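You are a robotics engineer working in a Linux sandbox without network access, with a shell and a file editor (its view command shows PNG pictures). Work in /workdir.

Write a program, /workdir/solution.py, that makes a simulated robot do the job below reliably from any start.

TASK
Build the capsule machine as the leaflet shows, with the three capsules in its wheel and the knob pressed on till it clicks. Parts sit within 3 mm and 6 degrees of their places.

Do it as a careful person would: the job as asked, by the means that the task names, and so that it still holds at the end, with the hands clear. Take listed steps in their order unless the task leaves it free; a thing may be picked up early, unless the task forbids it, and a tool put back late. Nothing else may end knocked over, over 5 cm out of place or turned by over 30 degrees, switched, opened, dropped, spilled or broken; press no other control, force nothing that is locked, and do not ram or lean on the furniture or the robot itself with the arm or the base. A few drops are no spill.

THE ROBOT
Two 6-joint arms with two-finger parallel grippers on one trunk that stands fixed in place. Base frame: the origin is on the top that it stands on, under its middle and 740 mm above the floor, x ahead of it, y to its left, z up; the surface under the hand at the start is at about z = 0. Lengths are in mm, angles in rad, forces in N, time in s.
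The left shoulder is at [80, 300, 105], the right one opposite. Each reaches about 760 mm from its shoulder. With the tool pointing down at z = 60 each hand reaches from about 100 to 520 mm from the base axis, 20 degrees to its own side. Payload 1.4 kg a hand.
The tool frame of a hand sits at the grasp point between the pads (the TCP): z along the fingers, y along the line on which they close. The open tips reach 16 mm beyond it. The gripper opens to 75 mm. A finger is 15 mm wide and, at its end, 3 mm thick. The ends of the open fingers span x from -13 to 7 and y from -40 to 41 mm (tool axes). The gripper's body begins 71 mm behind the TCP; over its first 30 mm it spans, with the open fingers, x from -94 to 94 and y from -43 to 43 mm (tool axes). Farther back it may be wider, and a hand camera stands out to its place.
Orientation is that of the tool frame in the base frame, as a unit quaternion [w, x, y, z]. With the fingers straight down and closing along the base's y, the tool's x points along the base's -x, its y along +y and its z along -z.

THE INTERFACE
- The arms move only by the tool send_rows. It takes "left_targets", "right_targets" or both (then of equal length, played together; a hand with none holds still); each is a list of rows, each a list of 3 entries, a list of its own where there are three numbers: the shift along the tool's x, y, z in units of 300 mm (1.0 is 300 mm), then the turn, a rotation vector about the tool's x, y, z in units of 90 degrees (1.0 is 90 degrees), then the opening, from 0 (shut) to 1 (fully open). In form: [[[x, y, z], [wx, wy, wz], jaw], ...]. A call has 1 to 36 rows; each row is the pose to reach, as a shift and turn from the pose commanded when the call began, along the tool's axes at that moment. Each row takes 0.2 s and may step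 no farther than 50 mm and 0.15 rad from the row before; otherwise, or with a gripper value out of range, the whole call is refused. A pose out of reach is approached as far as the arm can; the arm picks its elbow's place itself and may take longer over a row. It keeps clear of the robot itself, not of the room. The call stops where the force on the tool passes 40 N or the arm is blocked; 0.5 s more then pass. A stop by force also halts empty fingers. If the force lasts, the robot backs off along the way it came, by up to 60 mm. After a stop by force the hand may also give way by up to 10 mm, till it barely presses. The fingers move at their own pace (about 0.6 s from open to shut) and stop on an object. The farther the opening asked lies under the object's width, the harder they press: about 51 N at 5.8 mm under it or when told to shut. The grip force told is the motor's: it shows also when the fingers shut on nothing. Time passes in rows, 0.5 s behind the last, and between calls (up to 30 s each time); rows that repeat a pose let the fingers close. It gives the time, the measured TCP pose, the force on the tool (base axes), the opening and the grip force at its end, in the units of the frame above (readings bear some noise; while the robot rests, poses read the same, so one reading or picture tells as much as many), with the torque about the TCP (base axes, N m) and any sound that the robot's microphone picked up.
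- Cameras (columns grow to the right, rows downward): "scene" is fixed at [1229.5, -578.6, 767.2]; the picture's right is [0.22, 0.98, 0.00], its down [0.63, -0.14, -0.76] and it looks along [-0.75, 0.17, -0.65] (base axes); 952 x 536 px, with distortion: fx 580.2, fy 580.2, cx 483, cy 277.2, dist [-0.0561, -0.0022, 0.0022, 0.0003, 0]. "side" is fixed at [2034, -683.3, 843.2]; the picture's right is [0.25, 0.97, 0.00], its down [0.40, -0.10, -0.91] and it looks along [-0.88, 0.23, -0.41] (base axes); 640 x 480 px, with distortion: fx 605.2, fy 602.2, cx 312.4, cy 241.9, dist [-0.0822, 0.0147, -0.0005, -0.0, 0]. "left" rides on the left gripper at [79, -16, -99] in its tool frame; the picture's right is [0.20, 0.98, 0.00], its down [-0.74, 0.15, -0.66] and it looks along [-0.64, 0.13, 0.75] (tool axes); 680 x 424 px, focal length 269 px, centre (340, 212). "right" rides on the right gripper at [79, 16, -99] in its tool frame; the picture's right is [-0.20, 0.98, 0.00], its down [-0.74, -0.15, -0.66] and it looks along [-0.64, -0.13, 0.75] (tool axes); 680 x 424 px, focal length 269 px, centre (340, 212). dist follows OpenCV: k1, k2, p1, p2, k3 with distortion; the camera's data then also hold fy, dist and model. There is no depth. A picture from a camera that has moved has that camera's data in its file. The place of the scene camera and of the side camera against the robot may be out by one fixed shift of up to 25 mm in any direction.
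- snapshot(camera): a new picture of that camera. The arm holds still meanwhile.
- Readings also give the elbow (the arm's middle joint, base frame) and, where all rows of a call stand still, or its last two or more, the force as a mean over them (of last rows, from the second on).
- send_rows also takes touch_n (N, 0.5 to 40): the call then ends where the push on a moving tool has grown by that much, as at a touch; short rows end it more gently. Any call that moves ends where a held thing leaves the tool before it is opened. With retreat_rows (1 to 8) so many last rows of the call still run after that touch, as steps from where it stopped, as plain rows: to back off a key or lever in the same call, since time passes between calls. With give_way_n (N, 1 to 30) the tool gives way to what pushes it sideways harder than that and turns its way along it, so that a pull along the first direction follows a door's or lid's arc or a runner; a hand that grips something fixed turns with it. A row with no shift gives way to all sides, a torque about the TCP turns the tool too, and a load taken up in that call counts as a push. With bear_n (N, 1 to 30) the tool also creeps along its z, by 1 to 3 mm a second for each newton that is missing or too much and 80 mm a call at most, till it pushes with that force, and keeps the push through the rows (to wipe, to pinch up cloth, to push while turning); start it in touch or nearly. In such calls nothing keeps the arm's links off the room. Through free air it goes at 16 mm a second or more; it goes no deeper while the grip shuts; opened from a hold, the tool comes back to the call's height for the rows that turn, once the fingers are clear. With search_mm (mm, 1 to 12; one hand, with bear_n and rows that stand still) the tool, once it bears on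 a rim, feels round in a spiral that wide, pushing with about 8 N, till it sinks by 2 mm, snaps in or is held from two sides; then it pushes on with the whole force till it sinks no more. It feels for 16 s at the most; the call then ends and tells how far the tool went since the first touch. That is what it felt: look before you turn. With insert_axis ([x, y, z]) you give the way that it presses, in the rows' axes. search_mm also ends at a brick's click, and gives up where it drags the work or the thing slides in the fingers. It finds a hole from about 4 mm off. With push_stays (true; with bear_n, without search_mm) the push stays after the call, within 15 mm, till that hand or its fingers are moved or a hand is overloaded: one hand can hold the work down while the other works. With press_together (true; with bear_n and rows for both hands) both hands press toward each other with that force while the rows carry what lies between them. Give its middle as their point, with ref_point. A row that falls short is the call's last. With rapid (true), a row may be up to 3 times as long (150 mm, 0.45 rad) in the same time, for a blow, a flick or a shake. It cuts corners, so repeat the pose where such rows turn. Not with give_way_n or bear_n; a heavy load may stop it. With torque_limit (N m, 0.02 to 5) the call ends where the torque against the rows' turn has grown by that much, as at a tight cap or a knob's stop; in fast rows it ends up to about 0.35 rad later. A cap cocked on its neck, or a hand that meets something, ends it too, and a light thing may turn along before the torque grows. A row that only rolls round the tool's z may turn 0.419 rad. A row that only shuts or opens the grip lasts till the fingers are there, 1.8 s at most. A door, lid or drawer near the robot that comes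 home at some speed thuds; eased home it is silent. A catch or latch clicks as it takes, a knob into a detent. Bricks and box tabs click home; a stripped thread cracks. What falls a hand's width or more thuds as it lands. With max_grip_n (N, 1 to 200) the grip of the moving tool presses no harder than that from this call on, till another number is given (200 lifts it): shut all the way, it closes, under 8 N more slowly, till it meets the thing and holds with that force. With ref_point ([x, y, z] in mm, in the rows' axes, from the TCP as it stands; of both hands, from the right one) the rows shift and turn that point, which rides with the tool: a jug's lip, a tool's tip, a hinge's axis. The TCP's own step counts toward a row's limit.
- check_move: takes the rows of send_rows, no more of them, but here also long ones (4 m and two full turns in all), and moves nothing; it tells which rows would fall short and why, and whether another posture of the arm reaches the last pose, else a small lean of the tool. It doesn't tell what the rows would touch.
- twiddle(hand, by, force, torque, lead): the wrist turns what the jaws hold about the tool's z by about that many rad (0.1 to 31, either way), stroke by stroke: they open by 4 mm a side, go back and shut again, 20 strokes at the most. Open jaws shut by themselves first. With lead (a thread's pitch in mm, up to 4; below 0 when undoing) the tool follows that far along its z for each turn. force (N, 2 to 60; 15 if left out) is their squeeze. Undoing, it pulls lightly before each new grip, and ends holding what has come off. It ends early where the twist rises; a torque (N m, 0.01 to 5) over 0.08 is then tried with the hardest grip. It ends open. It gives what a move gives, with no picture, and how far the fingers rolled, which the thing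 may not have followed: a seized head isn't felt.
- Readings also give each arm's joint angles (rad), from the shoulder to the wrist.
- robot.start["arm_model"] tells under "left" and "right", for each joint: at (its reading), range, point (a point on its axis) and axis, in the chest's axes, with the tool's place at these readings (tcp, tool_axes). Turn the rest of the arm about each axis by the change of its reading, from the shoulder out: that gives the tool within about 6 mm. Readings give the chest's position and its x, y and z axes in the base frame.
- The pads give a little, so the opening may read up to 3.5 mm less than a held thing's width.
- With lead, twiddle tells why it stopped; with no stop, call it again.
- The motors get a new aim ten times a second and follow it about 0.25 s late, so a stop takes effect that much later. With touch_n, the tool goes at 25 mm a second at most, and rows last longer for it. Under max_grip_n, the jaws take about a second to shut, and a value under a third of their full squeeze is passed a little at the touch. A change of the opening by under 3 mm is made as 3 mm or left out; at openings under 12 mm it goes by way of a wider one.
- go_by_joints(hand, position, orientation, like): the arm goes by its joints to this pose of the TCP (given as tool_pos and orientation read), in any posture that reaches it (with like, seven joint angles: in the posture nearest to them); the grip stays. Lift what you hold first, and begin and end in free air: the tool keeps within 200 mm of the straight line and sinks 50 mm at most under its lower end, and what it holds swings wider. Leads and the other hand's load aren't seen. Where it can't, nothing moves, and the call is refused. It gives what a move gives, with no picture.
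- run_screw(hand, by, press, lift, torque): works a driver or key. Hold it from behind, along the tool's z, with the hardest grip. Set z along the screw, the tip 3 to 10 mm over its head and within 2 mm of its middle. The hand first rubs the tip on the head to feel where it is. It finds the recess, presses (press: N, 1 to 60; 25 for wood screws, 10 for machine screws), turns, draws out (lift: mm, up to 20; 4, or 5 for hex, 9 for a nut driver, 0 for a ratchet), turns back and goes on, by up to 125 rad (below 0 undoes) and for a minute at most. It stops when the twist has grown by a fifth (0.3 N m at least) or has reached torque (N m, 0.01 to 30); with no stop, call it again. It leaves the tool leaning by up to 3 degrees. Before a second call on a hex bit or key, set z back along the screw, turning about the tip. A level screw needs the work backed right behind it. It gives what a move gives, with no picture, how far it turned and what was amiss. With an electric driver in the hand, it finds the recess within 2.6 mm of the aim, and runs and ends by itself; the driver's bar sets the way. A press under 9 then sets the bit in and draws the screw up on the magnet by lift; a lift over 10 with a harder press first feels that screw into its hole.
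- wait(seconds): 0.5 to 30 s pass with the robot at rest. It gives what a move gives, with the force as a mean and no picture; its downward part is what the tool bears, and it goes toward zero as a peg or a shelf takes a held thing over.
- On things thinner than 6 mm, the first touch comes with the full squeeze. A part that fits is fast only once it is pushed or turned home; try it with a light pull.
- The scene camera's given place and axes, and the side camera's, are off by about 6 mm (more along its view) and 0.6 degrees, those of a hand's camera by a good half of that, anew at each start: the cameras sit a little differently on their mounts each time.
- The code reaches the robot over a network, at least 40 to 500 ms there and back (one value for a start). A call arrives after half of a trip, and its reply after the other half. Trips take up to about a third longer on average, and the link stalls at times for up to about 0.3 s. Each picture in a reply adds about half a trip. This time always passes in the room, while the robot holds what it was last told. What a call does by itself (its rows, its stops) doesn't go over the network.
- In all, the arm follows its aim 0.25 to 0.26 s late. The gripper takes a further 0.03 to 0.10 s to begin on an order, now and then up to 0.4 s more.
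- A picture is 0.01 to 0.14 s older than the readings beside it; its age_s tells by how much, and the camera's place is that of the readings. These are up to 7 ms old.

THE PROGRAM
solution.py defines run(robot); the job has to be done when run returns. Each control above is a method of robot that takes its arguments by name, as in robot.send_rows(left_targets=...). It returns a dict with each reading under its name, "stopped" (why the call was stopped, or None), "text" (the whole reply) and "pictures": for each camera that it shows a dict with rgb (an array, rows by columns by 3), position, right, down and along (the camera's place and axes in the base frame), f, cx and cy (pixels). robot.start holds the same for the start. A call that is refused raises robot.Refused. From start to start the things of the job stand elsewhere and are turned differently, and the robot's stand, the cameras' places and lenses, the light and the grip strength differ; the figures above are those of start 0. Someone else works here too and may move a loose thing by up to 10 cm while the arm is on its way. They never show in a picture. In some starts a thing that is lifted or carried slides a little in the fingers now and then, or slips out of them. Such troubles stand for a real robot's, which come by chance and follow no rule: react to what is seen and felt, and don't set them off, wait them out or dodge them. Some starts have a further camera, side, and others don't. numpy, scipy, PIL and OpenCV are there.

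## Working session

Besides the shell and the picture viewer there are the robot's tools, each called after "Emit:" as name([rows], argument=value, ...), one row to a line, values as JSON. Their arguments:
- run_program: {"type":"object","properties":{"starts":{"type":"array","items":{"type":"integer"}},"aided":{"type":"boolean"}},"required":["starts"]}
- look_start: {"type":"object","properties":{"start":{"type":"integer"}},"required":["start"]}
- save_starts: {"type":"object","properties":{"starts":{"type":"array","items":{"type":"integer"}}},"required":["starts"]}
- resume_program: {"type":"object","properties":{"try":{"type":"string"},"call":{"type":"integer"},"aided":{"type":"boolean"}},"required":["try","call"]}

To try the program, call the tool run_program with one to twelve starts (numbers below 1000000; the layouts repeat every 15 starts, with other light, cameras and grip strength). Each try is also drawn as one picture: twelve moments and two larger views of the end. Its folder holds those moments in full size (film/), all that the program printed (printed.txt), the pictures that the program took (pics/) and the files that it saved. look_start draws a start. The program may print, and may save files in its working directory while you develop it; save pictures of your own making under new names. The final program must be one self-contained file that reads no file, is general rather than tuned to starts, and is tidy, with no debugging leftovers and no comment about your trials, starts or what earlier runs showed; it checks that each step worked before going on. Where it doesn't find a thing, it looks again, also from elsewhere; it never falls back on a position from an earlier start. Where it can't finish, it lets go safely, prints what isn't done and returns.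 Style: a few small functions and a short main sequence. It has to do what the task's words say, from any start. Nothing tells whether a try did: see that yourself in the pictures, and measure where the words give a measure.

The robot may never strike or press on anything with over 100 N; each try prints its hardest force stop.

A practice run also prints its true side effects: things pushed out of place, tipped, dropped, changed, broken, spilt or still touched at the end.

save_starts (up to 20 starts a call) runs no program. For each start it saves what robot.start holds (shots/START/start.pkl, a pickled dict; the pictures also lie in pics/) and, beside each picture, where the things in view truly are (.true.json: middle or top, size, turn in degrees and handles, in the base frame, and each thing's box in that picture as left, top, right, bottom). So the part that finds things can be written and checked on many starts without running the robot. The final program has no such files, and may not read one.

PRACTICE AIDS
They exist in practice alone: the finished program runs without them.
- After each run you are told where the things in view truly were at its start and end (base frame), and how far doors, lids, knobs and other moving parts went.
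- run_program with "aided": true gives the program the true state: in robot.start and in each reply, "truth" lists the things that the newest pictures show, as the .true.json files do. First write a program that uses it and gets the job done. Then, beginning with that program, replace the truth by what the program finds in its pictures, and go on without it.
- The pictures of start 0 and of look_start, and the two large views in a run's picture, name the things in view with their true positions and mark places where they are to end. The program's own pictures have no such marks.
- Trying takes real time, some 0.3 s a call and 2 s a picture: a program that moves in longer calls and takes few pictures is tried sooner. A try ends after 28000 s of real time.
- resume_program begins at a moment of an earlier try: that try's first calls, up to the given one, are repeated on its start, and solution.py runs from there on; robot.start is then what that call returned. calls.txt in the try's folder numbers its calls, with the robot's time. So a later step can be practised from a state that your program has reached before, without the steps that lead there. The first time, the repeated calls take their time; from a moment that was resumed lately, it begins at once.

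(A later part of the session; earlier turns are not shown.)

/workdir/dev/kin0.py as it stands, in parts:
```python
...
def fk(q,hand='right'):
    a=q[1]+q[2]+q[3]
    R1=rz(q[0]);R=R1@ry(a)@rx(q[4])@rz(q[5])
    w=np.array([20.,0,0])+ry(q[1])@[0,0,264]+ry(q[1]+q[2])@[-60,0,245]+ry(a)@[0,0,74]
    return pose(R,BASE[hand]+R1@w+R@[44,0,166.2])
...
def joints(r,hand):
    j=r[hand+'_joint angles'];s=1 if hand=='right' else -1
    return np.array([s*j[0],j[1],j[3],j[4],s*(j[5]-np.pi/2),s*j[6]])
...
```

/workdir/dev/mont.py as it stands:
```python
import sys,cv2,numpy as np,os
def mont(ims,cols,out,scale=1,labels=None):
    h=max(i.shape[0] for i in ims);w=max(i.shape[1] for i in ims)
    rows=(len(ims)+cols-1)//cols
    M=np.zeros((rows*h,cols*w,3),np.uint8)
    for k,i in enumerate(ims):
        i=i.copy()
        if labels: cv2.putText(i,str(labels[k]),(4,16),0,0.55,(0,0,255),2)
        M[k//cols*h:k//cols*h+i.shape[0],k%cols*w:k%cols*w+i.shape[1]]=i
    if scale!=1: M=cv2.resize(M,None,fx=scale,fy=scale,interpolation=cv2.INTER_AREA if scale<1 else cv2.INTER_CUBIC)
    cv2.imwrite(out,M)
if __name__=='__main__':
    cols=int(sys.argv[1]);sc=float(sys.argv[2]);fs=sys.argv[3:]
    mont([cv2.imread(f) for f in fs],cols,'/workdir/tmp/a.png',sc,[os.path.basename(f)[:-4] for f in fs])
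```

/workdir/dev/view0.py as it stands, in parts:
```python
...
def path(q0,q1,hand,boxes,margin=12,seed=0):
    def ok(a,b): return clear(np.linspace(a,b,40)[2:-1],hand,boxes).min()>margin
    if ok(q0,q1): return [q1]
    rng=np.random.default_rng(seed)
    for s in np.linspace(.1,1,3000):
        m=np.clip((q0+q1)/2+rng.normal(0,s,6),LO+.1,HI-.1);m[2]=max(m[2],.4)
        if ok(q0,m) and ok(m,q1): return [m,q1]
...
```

Emit:
run_program(starts=[0,1,2,4,5,6,7,8], aided=true)

```text
start 0: the program ran to its end; ended at 142 s after 75 calls; force stops 0; side effects: none; picture: runs/007_start0/film.png
truly, at the start (base frame, mm): machine housing middle [387.0, -268.0, 54.0], turned 128.0 degrees; capsule ramp middle [225.0, 69.0, 20.0], turned 54.0 degrees; catch cup middle [462.0, -70.0, 14.0], turned 179.0 degrees; deck plate middle [480.0, -472.0, 14.0], turned 147.0 degrees; dosing wheel middle [656.0, -582.0, 59.0], turned -69.0 degrees; prize capsule middle [792.0, -395.0, 15.0], turned -92.0 degrees; prize capsule middle [710.0, -485.0, 15.0], turned -36.0 degrees; prize capsule middle [793.0, -553.0, 15.0], turned 169.0 degrees; grooved post middle [133.0, -150.0, 47.0], turned 100.0 degrees; window pane middle [337.0, -57.0, 52.0], turned 134.0 degrees; grooved post middle [141.0, 37.0, 47.0], turned 122.0 degrees; window pane middle [301.0, -92.0, 52.0], turned 134.0 degrees; grooved post middle [62.0, -103.0, 47.0], turned 127.0 degrees; window pane middle [266.0, -127.0, 52.0], turned 134.0 degrees; grooved post middle [216.0, -16.0, 47.0], turned 140.0 degrees; window pane middle [230.0, -161.0, 52.0], turned 134.0 degrees
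truly, at the end (base frame, mm): machine housing middle [387.0, -268.0, 54.0], turned 128.0 degrees; capsule ramp middle [225.0, 69.0, 20.0], turned 54.0 degrees; catch cup middle [462.0, -70.0, 14.0], turned 179.0 degrees; deck plate middle [480.0, -472.0, 14.0], turned 147.0 degrees; dosing wheel middle [656.0, -582.0, 59.0], turned -69.0 degrees; prize capsule middle [792.0, -395.0, 15.0], turned -92.0 degrees; prize capsule middle [710.0, -485.0, 15.0], turned -36.0 degrees; prize capsule middle [793.0, -553.0, 15.0], turned 169.0 degrees; grooved post middle [133.0, -150.0, 47.0], turned 100.0 degrees; window pane middle [337.0, -57.0, 52.0], turned 134.0 degrees; grooved post middle [141.0, 37.0, 47.0], turned 122.0 degrees; window pane middle [301.0, -92.0, 52.0], turned 134.0 degrees; grooved post middle [62.0, -103.0, 47.0], turned 127.0 degrees; window pane middle [266.0, -127.0, 52.0], turned 134.0 degrees; grooved post middle [216.0, -16.0, 47.0], turned 140.0 degrees; window pane middle [230.0, -161.0, 52.0], turned 134.0 degrees
end 1163 77

start 1: the program ran to its end; ended at 142 s after 75 calls; force stops 0; side effects: none; picture: runs/007_start1/film.png
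truly, at the start (base frame, mm): machine housing middle [354.0, -309.0, 54.0], turned -48.0 degrees; capsule ramp middle [519.0, -171.0, 20.0], turned 91.0 degrees; catch cup middle [354.0, -2.0, 14.0], turned -57.0 degrees; deck plate middle [491.0, -435.0, 14.0], turned 137.0 degrees; dosing wheel middle [617.0, -591.0, 59.0], turned 167.0 degrees; prize capsule middle [705.0, -500.0, 15.0], turned -63.0 degrees; prize capsule middle [775.0, -555.0, 15.0], turned -97.0 degrees; prize capsule middle [759.0, -465.0, 15.0], turned 114.0 degrees; grooved post middle [239.0, 66.0, 47.0], turned 145.0 degrees; window pane middle [259.0, -117.0, 52.0], turned 144.0 degrees; grooved post middle [134.0, 56.0, 47.0], turned 135.0 degrees; window pane middle [229.0, -157.0, 52.0], turned 144.0 degrees; grooved post middle [66.0, -135.0, 47.0], turned 117.0 degrees; window pane middle [199.0, -197.0, 52.0], turned 144.0 degrees; grooved post middle [-7.0, -126.0, 47.0], turned 132.0 degrees; window pane middle [169.0, -238.0, 52.0], turned 144.0 degrees
truly, at the end (base frame, mm): machine housing middle [354.0, -309.0, 54.0], turned -48.0 degrees; capsule ramp middle [519.0, -171.0, 20.0], turned 91.0 degrees; catch cup middle [354.0, -2.0, 14.0], turned -57.0 degrees; deck plate middle [491.0, -435.0, 14.0], turned 137.0 degrees; dosing wheel middle [617.0, -591.0, 59.0], turned 167.0 degrees; prize capsule middle [705.0, -500.0, 15.0], turned -63.0 degrees; prize capsule middle [775.0, -555.0, 15.0], turned -97.0 degrees; prize capsule middle [759.0, -465.0, 15.0], turned 114.0 degrees; grooved post middle [239.0, 66.0, 47.0], turned 145.0 degrees; window pane middle [259.0, -117.0, 52.0], turned 144.0 degrees; grooved post middle [134.0, 56.0, 47.0], turned 135.0 degrees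; window pane middle [229.0, -157.0, 52.0], turned 144.0 degrees; grooved post middle [66.0, -135.0, 47.0], turned 117.0 degrees; window pane middle [199.0, -197.0, 52.0], turned 144.0 degrees; grooved post middle [-7.0, -126.0, 47.0], turned 132.0 degrees; window pane middle [169.0, -238.0, 52.0], turned 144.0 degrees
end 1162 77

start 2: the program ran to its end; ended at 118 s after 75 calls; force stops 0; side effects: none; picture: runs/007_start2/film.png
truly, at the start (base frame, mm): machine housing middle [386.0, -255.0, 54.0], turned 133.0 degrees; capsule ramp middle [307.0, -19.0, 20.0], turned 142.0 degrees; catch cup middle [273.0, 64.0, 14.0], turned -92.0 degrees; deck plate middle [492.0, -480.0, 14.0], turned 49.0 degrees; dosing wheel middle [685.0, -668.0, 59.0], turned 43.0 degrees; prize capsule middle [700.0, -503.0, 15.0], turned 178.0 degrees; prize capsule middle [764.0, -571.0, 15.0], turned -140.0 degrees; prize capsule middle [764.0, -398.0, 15.0], turned -149.0 degrees; grooved post middle [203.0, 6.0, 47.0], turned 119.0 degrees; window pane middle [279.0, -95.0, 52.0], turned 135.0 degrees; grooved post middle [74.0, -118.0, 47.0], turned 147.0 degrees; window pane middle [244.0, -131.0, 52.0], turned 135.0 degrees; grooved post middle [151.0, -27.0, 47.0], turned 127.0 degrees; window pane middle [209.0, -166.0, 52.0], turned 135.0 degrees; grooved post middle [33.0, -181.0, 47.0], turned 124.0 degrees; window pane middle [173.0, -202.0, 52.0], turned 135.0 degrees
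truly, at the end (base frame, mm): machine housing middle [386.0, -255.0, 54.0], turned 133.0 degrees; capsule ramp middle [307.0, -19.0, 20.0], turned 142.0 degrees; catch cup middle [273.0, 64.0, 14.0], turned -92.0 degrees; deck plate middle [492.0, -480.0, 14.0], turned 49.0 degrees; dosing wheel middle [685.0, -668.0, 59.0], turned 43.0 degrees; prize capsule middle [700.0, -503.0, 15.0], turned 178.0 degrees; prize capsule middle [764.0, -571.0, 15.0], turned -140.0 degrees; prize capsule middle [764.0, -398.0, 15.0], turned -149.0 degrees; grooved post middle [203.0, 6.0, 47.0], turned 119.0 degrees; window pane middle [279.0, -95.0, 52.0], turned 135.0 degrees; grooved post middle [74.0, -118.0, 47.0], turned 147.0 degrees; window pane middle [244.0, -131.0, 52.0], turned 135.0 degrees; grooved post middle [151.0, -27.0, 47.0], turned 127.0 degrees; window pane middle [209.0, -166.0, 52.0], turned 135.0 degrees; grooved post middle [33.0, -181.0, 47.0], turned 124.0 degrees; window pane middle [173.0, -202.0, 52.0], turned 135.0 degrees
end 1165 66

start 4: the program ran to its end; ended at 133 s after 75 calls; force stops 0; side effects: none; picture: runs/007_start4/film.png
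truly, at the start (base frame, mm): machine housing middle [405.0, -261.0, 54.0], turned 136.0 degrees; capsule ramp middle [377.0, -68.0, 20.0], turned -118.0 degrees; catch cup middle [522.0, -142.0, 14.0], turned -155.0 degrees; deck plate middle [488.0, -458.0, 14.0], turned -138.0 degrees; dosing wheel middle [593.0, -649.0, 59.0], turned -160.0 degrees; prize capsule middle [569.0, -191.0, 15.0], turned -135.0 degrees; prize capsule middle [664.0, -486.0, 15.0], turned -143.0 degrees; prize capsule middle [725.0, -429.0, 15.0], turned -152.0 degrees; grooved post middle [278.0, -46.0, 47.0], turned 95.0 degrees; window pane middle [264.0, -127.0, 52.0], turned 143.0 degrees; grooved post middle [96.0, 19.0, 47.0], turned 166.0 degrees; window pane middle [234.0, -166.0, 52.0], turned 143.0 degrees; grooved post middle [157.0, 0.0, 47.0], turned 152.0 degrees; window pane middle [204.0, -206.0, 52.0], turned 143.0 degrees; grooved post middle [110.0, -68.0, 47.0], turned 153.0 degrees; window pane middle [173.0, -246.0, 52.0], turned 143.0 degrees
truly, at the end (base frame, mm): machine housing middle [405.0, -261.0, 54.0], turned 136.0 degrees; capsule ramp middle [377.0, -68.0, 20.0], turned -118.0 degrees; catch cup middle [522.0, -142.0, 14.0], turned -155.0 degrees; deck plate middle [488.0, -458.0, 14.0], turned -138.0 degrees; dosing wheel middle [593.0, -649.0, 59.0], turned -160.0 degrees; prize capsule middle [569.0, -191.0, 15.0], turned -135.0 degrees; prize capsule middle [664.0, -486.0, 15.0], turned -143.0 degrees; prize capsule middle [725.0, -429.0, 15.0], turned -152.0 degrees; grooved post middle [278.0, -46.0, 47.0], turned 95.0 degrees; window pane middle [264.0, -127.0, 52.0], turned 143.0 degrees; grooved post middle [96.0, 19.0, 47.0],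 turned 166.0 degrees; window pane middle [234.0, -166.0, 52.0], turned 143.0 degrees; grooved post middle [157.0, 0.0, 47.0], turned 152.0 degrees; window pane middle [204.0, -206.0, 52.0], turned 143.0 degrees; grooved post middle [110.0, -68.0, 47.0], turned 153.0 degrees; window pane middle [173.0, -246.0, 52.0], turned 143.0 degrees
end 1153 75

start 5: the program ran to its end; ended at 141 s after 75 calls; force stops 0; side effects: none; picture: runs/007_start5/film.png
truly, at the start (base frame, mm): machine housing middle [410.0, -244.0, 54.0], turned 129.0 degrees; capsule ramp middle [188.0, 103.0, 20.0], turned -45.0 degrees; catch cup middle [318.0, 1.0, 14.0], turned 124.0 degrees; deck plate middle [517.0, -451.0, 14.0], turned 147.0 degrees; dosing wheel middle [701.0, -627.0, 59.0], turned 106.0 degrees; prize capsule middle [690.0, -461.0, 15.0], turned 32.0 degrees; prize capsule middle [754.0, -491.0, 15.0], turned -168.0 degrees; prize capsule middle [549.0, -613.0, 15.0], turned -13.0 degrees; grooved post middle [149.0, -33.0, 47.0], turned 96.0 degrees; window pane middle [237.0, -106.0, 52.0], turned 137.0 degrees; grooved post middle [124.0, 11.0, 47.0], turned 167.0 degrees; window pane middle [203.0, -142.0, 52.0], turned 137.0 degrees; grooved post middle [51.0, -117.0, 47.0], turned 119.0 degrees; window pane middle [169.0, -179.0, 52.0], turned 137.0 degrees; grooved post middle [79.0, -81.0, 47.0], turned 136.0 degrees; window pane middle [134.0, -215.0, 52.0], turned 137.0 degrees
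truly, at the end (base frame, mm): machine housing middle [410.0, -244.0, 54.0], turned 129.0 degrees; capsule ramp middle [188.0, 103.0, 20.0], turned -45.0 degrees; catch cup middle [318.0, 1.0, 14.0], turned 124.0 degrees; deck plate middle [517.0, -451.0, 14.0], turned 147.0 degrees; dosing wheel middle [701.0, -627.0, 59.0], turned 106.0 degrees; prize capsule middle [690.0, -461.0, 15.0], turned 32.0 degrees; prize capsule middle [754.0, -491.0, 15.0], turned -168.0 degrees; prize capsule middle [549.0, -613.0, 15.0], turned -13.0 degrees; grooved post middle [149.0, -33.0, 47.0], turned 96.0 degrees; window pane middle [237.0, -106.0, 52.0], turned 137.0 degrees; grooved post middle [124.0, 11.0, 47.0], turned 167.0 degrees; window pane middle [203.0, -142.0, 52.0], turned 137.0 degrees; grooved post middle [51.0, -117.0, 47.0], turned 119.0 degrees; window pane middle [169.0, -179.0, 52.0], turned 137.0 degrees; grooved post middle [79.0, -81.0, 47.0], turned 136.0 degrees; window pane middle [134.0, -215.0, 52.0], turned 137.0 degrees
end 1165 77

start 6: the program ran to its end; ended at 118 s after 75 calls; force stops 0; side effects: none; picture: runs/007_start6/film.png
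truly, at the start (base frame, mm): machine housing middle [408.0, -230.0, 54.0], turned 140.0 degrees; capsule ramp middle [340.0, -41.0, 20.0], turned 151.0 degrees; catch cup middle [207.0, 82.0, 14.0], turned -138.0 degrees; deck plate middle [502.0, -441.0, 14.0], turned 133.0 degrees; dosing wheel middle [648.0, -659.0, 59.0], turned -91.0 degrees; prize capsule middle [729.0, -432.0, 15.0], turned 101.0 degrees; prize capsule middle [463.0, -568.0, 15.0], turned -141.0 degrees; prize capsule middle [549.0, -587.0, 15.0], turned -113.0 degrees; grooved post middle [261.0, -22.0, 47.0], turned 143.0 degrees; window pane middle [253.0, -92.0, 52.0], turned 140.0 degrees; grooved post middle [90.0, 13.0, 47.0], turned 133.0 degrees; window pane middle [221.0, -130.0, 52.0], turned 140.0 degrees; grooved post middle [35.0, -149.0, 47.0], turned 141.0 degrees; window pane middle [188.0, -169.0, 52.0], turned 140.0 degrees; grooved post middle [135.0, 46.0, 47.0], turned 120.0 degrees; window pane middle [156.0, -207.0, 52.0], turned 140.0 degrees
truly, at the end (base frame, mm): machine housing middle [408.0, -230.0, 54.0], turned 140.0 degrees; capsule ramp middle [340.0, -41.0, 20.0], turned 151.0 degrees; catch cup middle [207.0, 82.0, 14.0], turned -138.0 degrees; deck plate middle [502.0, -441.0, 14.0], turned 133.0 degrees; dosing wheel middle [648.0, -659.0, 59.0], turned -91.0 degrees; prize capsule middle [729.0, -432.0, 15.0], turned 101.0 degrees; prize capsule middle [463.0, -568.0, 15.0], turned -141.0 degrees; prize capsule middle [549.0, -587.0, 15.0], turned -113.0 degrees; grooved post middle [261.0, -22.0, 47.0], turned 143.0 degrees; window pane middle [253.0, -92.0, 52.0], turned 140.0 degrees; grooved post middle [90.0, 13.0, 47.0], turned 133.0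 degrees; window pane middle [221.0, -130.0, 52.0], turned 140.0 degrees; grooved post middle [35.0, -149.0, 47.0], turned 141.0 degrees; window pane middle [188.0, -169.0, 52.0], turned 140.0 degrees; grooved post middle [135.0, 46.0, 47.0], turned 120.0 degrees; window pane middle [156.0, -207.0, 52.0], turned 140.0 degrees
end 1153 65

start 7: the program ran to its end; ended at 125 s after 75 calls; force stops 0; side effects: none; picture: runs/007_start7/film.png
truly, at the start (base frame, mm): machine housing middle [383.0, -247.0, 54.0], turned 141.0 degrees; capsule ramp middle [446.0, -63.0, 20.0], turned -118.0 degrees; catch cup middle [524.0, -126.0, 14.0], turned -110.0 degrees; deck plate middle [472.0, -432.0, 14.0], turned 134.0 degrees; dosing wheel middle [623.0, -526.0, 59.0], turned -54.0 degrees; prize capsule middle [688.0, -625.0, 15.0], turned -54.0 degrees; prize capsule middle [717.0, -428.0, 15.0], turned 116.0 degrees; prize capsule middle [772.0, -519.0, 15.0], turned 11.0 degrees; grooved post middle [233.0, 51.0, 47.0], turned 147.0 degrees; window pane middle [249.0, -101.0, 52.0], turned 139.0 degrees; grooved post middle [167.0, -3.0, 47.0], turned 108.0 degrees; window pane middle [216.0, -139.0, 52.0], turned 139.0 degrees; grooved post middle [74.0, -128.0, 47.0], turned 139.0 degrees; window pane middle [184.0, -176.0, 52.0], turned 139.0 degrees; grooved post middle [18.0, -174.0, 47.0], turned 176.0 degrees; window pane middle [151.0, -214.0, 52.0], turned 139.0 degrees
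truly, at the end (base frame, mm): machine housing middle [383.0, -247.0, 54.0], turned 141.0 degrees; capsule ramp middle [446.0, -63.0, 20.0], turned -118.0 degrees; catch cup middle [524.0, -126.0, 14.0], turned -110.0 degrees; deck plate middle [472.0, -432.0, 14.0], turned 134.0 degrees; dosing wheel middle [623.0, -526.0, 59.0], turned -54.0 degrees; prize capsule middle [688.0, -625.0, 15.0], turned -54.0 degrees; prize capsule middle [717.0, -428.0, 15.0], turned 116.0 degrees; prize capsule middle [772.0, -519.0, 15.0], turned 11.0 degrees; grooved post middle [233.0, 51.0, 47.0], turned 147.0 degrees; window pane middle [249.0, -101.0, 52.0], turned 139.0 degrees; grooved post middle [167.0, -3.0, 47.0], turned 108.0 degrees; window pane middle [216.0, -139.0, 52.0], turned 139.0 degrees; grooved post middle [74.0, -128.0, 47.0], turned 139.0 degrees; window pane middle [184.0, -176.0, 52.0], turned 139.0 degrees; grooved post middle [18.0, -174.0, 47.0], turned 176.0 degrees; window pane middle [151.0, -214.0, 52.0], turned 139.0 degrees
end 1153 69

start 8: the program ran to its end; ended at 120 s after 75 calls; force stops 0; side effects: none; picture: runs/007_start8/film.png
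truly, at the start (base frame, mm): machine housing middle [304.0, -184.0, 54.0], turned 130.0 degrees; capsule ramp middle [424.0, -63.0, 20.0], turned 73.0 degrees; catch cup middle [367.0, 3.0, 14.0], turned -55.0 degrees; deck plate middle [418.0, -381.0, 14.0], turned -29.0 degrees; dosing wheel middle [553.0, -608.0, 59.0], turned 102.0 degrees; prize capsule middle [660.0, -389.0, 15.0], turned -113.0 degrees; prize capsule middle [480.0, -514.0, 15.0], turned -63.0 degrees; prize capsule middle [713.0, -475.0, 15.0], turned -101.0 degrees; grooved post middle [119.0, 96.0, 47.0], turned 163.0 degrees; window pane middle [207.0, -22.0, 52.0], turned 136.0 degrees; grooved post middle [204.0, 111.0, 47.0], turned 146.0 degrees; window pane middle [173.0, -58.0, 52.0], turned 136.0 degrees; grooved post middle [12.0, -147.0, 47.0], turned 172.0 degrees; window pane middle [138.0, -94.0, 52.0], turned 136.0 degrees; grooved post middle [-46.0, -71.0, 47.0], turned 141.0 degrees; window pane middle [103.0, -130.0, 52.0], turned 136.0 degrees
truly, at the end (base frame, mm): machine housing middle [304.0, -184.0, 54.0], turned 130.0 degrees; capsule ramp middle [424.0, -63.0, 20.0], turned 73.0 degrees; catch cup middle [367.0, 3.0, 14.0], turned -55.0 degrees; deck plate middle [418.0, -381.0, 14.0], turned -29.0 degrees; dosing wheel middle [553.0, -608.0, 59.0], turned 102.0 degrees; prize capsule middle [660.0, -389.0, 15.0], turned -113.0 degrees; prize capsule middle [480.0, -514.0, 15.0], turned -63.0 degrees; prize capsule middle [713.0, -475.0, 15.0], turned -101.0 degrees; grooved post middle [119.0, 96.0, 47.0], turned 163.0 degrees; window pane middle [207.0, -22.0, 52.0], turned 136.0 degrees; grooved post middle [204.0, 111.0, 47.0], turned 146.0 degrees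; window pane middle [173.0, -58.0, 52.0], turned 136.0 degrees; grooved post middle [12.0, -147.0, 47.0], turned 172.0 degrees; window pane middle [138.0, -94.0, 52.0], turned 136.0 degrees; grooved post middle [-46.0, -71.0, 47.0], turned 141.0 degrees; window pane middle [103.0, -130.0, 52.0], turned 136.0 degrees
end 1151 67
```

```bash
cd /workdir; python - <<'E'
import pickle,numpy as np
exec(open('dev/kin0.py').read())
for s in (0,1,2,4,5,6,7,8):
    L=pickle.load(open(f'runs/007_start{s}/log.pkl','rb'))
    print('start',s)
    for half in (L[:36],L[36:]):
      o=''
      for tag in('dither','dither2','ramp'):
        E=np.array([np.degrees(c-joints(r,'left')) for t,c,r in half if t==tag])
        P=np.array([fk(c,'left')[:3,3]-r['left_tool_pos'] for t,c,r in half if t==tag])
        if tag=='ramp':E=E[2:];P=P[2:]
        o+=' %s %s sd %s p%s'%(tag[:1]+tag[-1],E.mean(0).round(1),(E.std(0)*100).round().astype(int),P.std(0).round(1))
      print(o)
E
```

```text
start 0
 dr [ 0.  -0.3  0.  -0.1  0.1  0. ] sd [ 6 48 19 14  9  6] p[0.8 0.3 3.4] d2 [-0.1 -0.2 -0.1 -0.1  0.1 -0. ] sd [ 3 13 17 12  6  9] p[0.3 0.1 1.2] rp [ 0.2 -1.   0.6 -0.7  0.7 -0.6] sd [10 13 17 11 10 10] p[0.3 0.4 0.4]
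 dr [-0.2 -0.2 -0.   0.1 -0.3 -0.1] sd [12 34  9 10 11  8] p[0.8 0.8 1. ] d2 [-0.1 -0.1 -0.3  0.1 -0.1 -0.1] sd [13 16 10 12 11  9] p[0.7 0.5 0.9] rp [ 0.3 -0.9  0.7 -0.7  0.6 -0.6] sd [ 7 11 14  9 10 10] p[0.4 0.4 0.3]
start 1
 dr [ 0.1 -0.3  0.1 -0.3  0.   0.1] sd [13 50 26 14 11 18] p[1.4 0.7 2.9] d2 [ 0.  -0.2 -0.1 -0.1  0.1  0. ] sd [10  5 10 11 11 12] p[0.5 0.5 0.4] rp [ 0.4 -1.   0.7 -0.8  0.8 -0.7] sd [12 14 14 14 14 12] p[0.3 0.4 0.4]
 dr [-0.2 -0.3  0.1  0.1 -0.3  0. ] sd [14 31 24 10 15 19] p[1.1 0.7 0.5] d2 [-0.2 -0.1 -0.3  0.  -0.1 -0.1] sd [ 9  3 12 22  8  7] p[0.7 0.4 0.6] rp [ 0.3 -0.9  0.6 -0.5  0.6 -0.8] sd [16 14 17  9 16 11] p[0.6 0.3 1. ]
start 2
 dr [ 0.1 -0.3  0.1 -0.1 -0.   0.1] sd [11 47 21 18  7 21] p[0.6 0.9 3.2] d2 [-0.  -0.3 -0.2 -0.1  0.  -0. ] sd [ 9 17  8  6  8  8] p[0.4 0.7 1.1] rp [ 0.5 -1.   0.5 -0.7  0.8 -0.7] sd [ 9 16 14 12  8 11] p[0.4 0.4 0.4]
 dr [-0.2 -0.3 -0.1  0.1 -0.3 -0. ] sd [17 31 19  9  9 28] p[1.1 1.2 0.9] d2 [-0.1 -0.1 -0.3  0.3 -0.1 -0.2] sd [12 16 13 11 11  8] p[0.5 0.4 0.9] rp [ 0.4 -0.7  0.4 -0.5  0.5 -0.9] sd [15 13 14 12 14  6] p[0.4 0.4 0.3]
start 4
 dr [ 0.1 -0.4  0.1 -0.2  0.   0.1] sd [10 47 23 18  7 15] p[1.8 0.8 1.6] d2 [-0.  -0.1 -0.1  0.   0.1 -0.1] sd [10 23 15 13  5 14] p[0.6 0.4 1. ] rp [ 0.3 -1.   0.5 -0.7  0.6 -0.7] sd [ 9 20 23 16 10 12] p[0.6 0.5 0.5]
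 dr [-0.1 -0.3 -0.1  0.  -0.2  0.1] sd [17 47 29 16 15  8] p[1.4 0.8 1.6] d2 [-0.1 -0.2 -0.3  0.1 -0.1 -0.1] sd [ 7 10 30 19  6 14] p[0.7 0.4 1.5] rp [ 0.4 -1.   0.7 -0.6  0.5 -0.7] sd [22 21 22 12 16 19] p[0.7 0.7 0.8]
start 5
 dr [ 0.1 -0.4  0.1 -0.3  0.   0.1] sd [16 35 30 24  7 14] p[0.5 1.1 2. ] d2 [-0.  -0.2 -0.1 -0.1  0.   0. ] sd [ 9  8 12  9  4  5] p[0.2 0.6 0.8] rp [ 0.3 -1.1  0.8 -0.9  0.5 -0.7] sd [11 13 16 12 13 11] p[0.4 0.5 0.4]
 dr [-0.2 -0.2 -0.  -0.  -0.2 -0. ] sd [17 19 28 16  6 21] p[1.4 1.1 0.9] d2 [-0.1 -0.2 -0.2  0.1 -0.1 -0. ] sd [14 11  4  7  8 12] p[0.6 0.6 0.7] rp [ 0.4 -0.7  0.5 -0.6  0.6 -0.7] sd [ 8 14 18 13 11 14] p[0.4 0.3 0.4]
start 6
 dr [ 0.  -0.4  0.1 -0.3 -0.   0.1] sd [10 40 17 17  7 13] p[1.  0.5 3. ] d2 [-0.  -0.2 -0.1 -0.   0.  -0. ] sd [11 14 10  7 10 14] p[0.3 0.7 1.2] rp [ 0.3 -1.   0.6 -0.8  0.6 -0.7] sd [13 12 10 10 13 11] p[0.4 0.5 0.3]
 dr [-0.1 -0.3 -0.1  0.1 -0.2  0.1] sd [13 34 12 21  9 17] p[0.8 0.8 1.1] d2 [-0.1 -0.1 -0.3  0.  -0.1 -0.1] sd [ 6  9  5  8  3 10] p[0.3 0.4 0.7] rp [ 0.3 -1.   0.7 -0.8  0.5 -0.7] sd [13 13 14 14 15 18] p[0.5 0.4 0.5]
start 7
 dr [ 0.1 -0.3  0.  -0.3 -0.   0. ] sd [16 45 16 15 11 12] p[1.3 1.1 2.6] d2 [ 0.  -0.1 -0.1 -0.1  0.1  0. ] sd [12  9 11 11 10 10] p[0.3 0.6 0.7] rp [ 0.4 -1.   0.7 -0.8  0.7 -0.7] sd [10 12 20 19 11 12] p[0.3 0.5 0.5]
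 dr [-0.2 -0.3  0.   0.  -0.3  0. ] sd [16 25 12 15 10 12] p[0.7 0.8 0.8] d2 [-0.1 -0.1 -0.3  0.1 -0.1 -0. ] sd [ 9  5  7  7 10  7] p[0.3 0.5 0.2] rp [ 0.4 -0.8  0.5 -0.5  0.7 -0.7] sd [10 12 14 13 15 13] p[0.3 0.4 0.3]
start 8
 dr [ 0.1 -0.3 -0.1 -0.1 -0.   0.1] sd [14 43 21 13  5  6] p[0.9 0.8 3. ] d2 [ 0.  -0.2 -0.1 -0.   0.1 -0.1] sd [ 6  9 15 11 13  7] p[0.2 0.5 0.9] rp [ 0.3 -1.   0.7 -0.7  0.7 -0.5] sd [12 19 15 15 13 16] p[0.4 0.5 0.7]
 dr [-0.2 -0.3 -0.1  0.1 -0.2 -0.1] sd [13 18 13  8  8 10] p[0.5 0.8 0.7] d2 [-0.2 -0.1 -0.3  0.1 -0.1 -0.1] sd [16 10  9 15  5  6] p[0.6 0.6 0.9] rp [ 0.4 -0.8  0.5 -0.5  0.6 -0.5] sd [12 16 21 17  6 13] p[0.4 0.6 0.4]
```

Emit:
save_starts(starts=[15,16,17,18,19,20,21,22,23,24,25,26,27,28,29,33,48,5003,77777,123456])

```text
shots/15: start.pkl, pics/000_scene.true.json, pics/000_right.true.json, pics/000_left.true.json, pics/000_side.true.json
shots/16: start.pkl, pics/000_scene.true.json, pics/000_right.true.json, pics/000_left.true.json, pics/000_side.true.json
shots/17: start.pkl, pics/000_scene.true.json, pics/000_right.true.json, pics/000_left.true.json, pics/000_side.true.json
start 18: the simulator could not run this start; take another
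shots/19: start.pkl, pics/000_scene.true.json, pics/000_right.true.json, pics/000_left.true.json, pics/000_side.true.json
shots/20: start.pkl, pics/000_scene.true.json, pics/000_right.true.json, pics/000_left.true.json, pics/000_side.true.json
shots/21: start.pkl, pics/000_scene.true.json, pics/000_right.true.json, pics/000_left.true.json, pics/000_side.true.json
shots/22: start.pkl, pics/000_scene.true.json, pics/000_right.true.json, pics/000_left.true.json, pics/000_side.true.json
shots/23: start.pkl, pics/000_scene.true.json, pics/000_right.true.json, pics/000_left.true.json, pics/000_side.true.json
shots/24: start.pkl, pics/000_scene.true.json, pics/000_right.true.json, pics/000_left.true.json, pics/000_side.true.json
shots/25: start.pkl, pics/000_scene.true.json, pics/000_right.true.json, pics/000_left.true.json, pics/000_side.true.json
shots/26: start.pkl, pics/000_scene.true.json, pics/000_right.true.json, pics/000_left.true.json, pics/000_side.true.json
shots/27: start.pkl, pics/000_scene.true.json, pics/000_right.true.json, pics/000_left.true.json, pics/000_side.true.json
shots/28: start.pkl, pics/000_scene.true.json, pics/000_right.true.json, pics/000_left.true.json, pics/000_side.true.json
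shots/29: start.pkl, pics/000_scene.true.json, pics/000_right.true.json, pics/000_left.true.json, pics/000_side.true.json
shots/33: start.pkl, pics/000_scene.true.json, pics/000_right.true.json, pics/000_left.true.json, pics/000_side.true.json
shots/48: start.pkl, pics/000_scene.true.json, pics/000_right.true.json, pics/000_left.true.json, pics/000_side.true.json
shots/5003: start.pkl, pics/000_scene.true.json, pics/000_right.true.json, pics/000_left.true.json, pics/000_side.true.json
shots/77777: start.pkl, pics/000_scene.true.json, pics/000_right.true.json, pics/000_left.true.json, pics/000_side.true.json
shots/123456: start.pkl, pics/000_scene.true.json, pics/000_right.true.json, pics/000_left.true.json, pics/000_side.true.json
```

```bash
cd /workdir; ls shots; df -h . | tail -1; free -g | head -2; python - <<'E'
import sys,glob,cv2
sys.path.insert(0,'dev')
from mont import mont
S=[15,16,17,19,21,23,26,28,29,33,5003,77777,123456,18,48]
import os
S=[s for s in S if os.path.exists(f'shots/{s}/pics/000_scene.png')][:12]
mont([cv2.imread(f'shots/{s}/pics/000_scene.png') for s in S],3,'tmp/a.png',.65,S)
E
```

```text
0
1
10
11
12
123456
13
14
15
16
17
19
2
20
21
22
23
24
25
26
27
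28
29
33
4
48
5
5003
6
7
77777
8
9
/dev/vda        252G  2.6G   79G   4% /
               total        used        free      shared  buff/cache   available
Mem:               3           0           3           0           0           3
```

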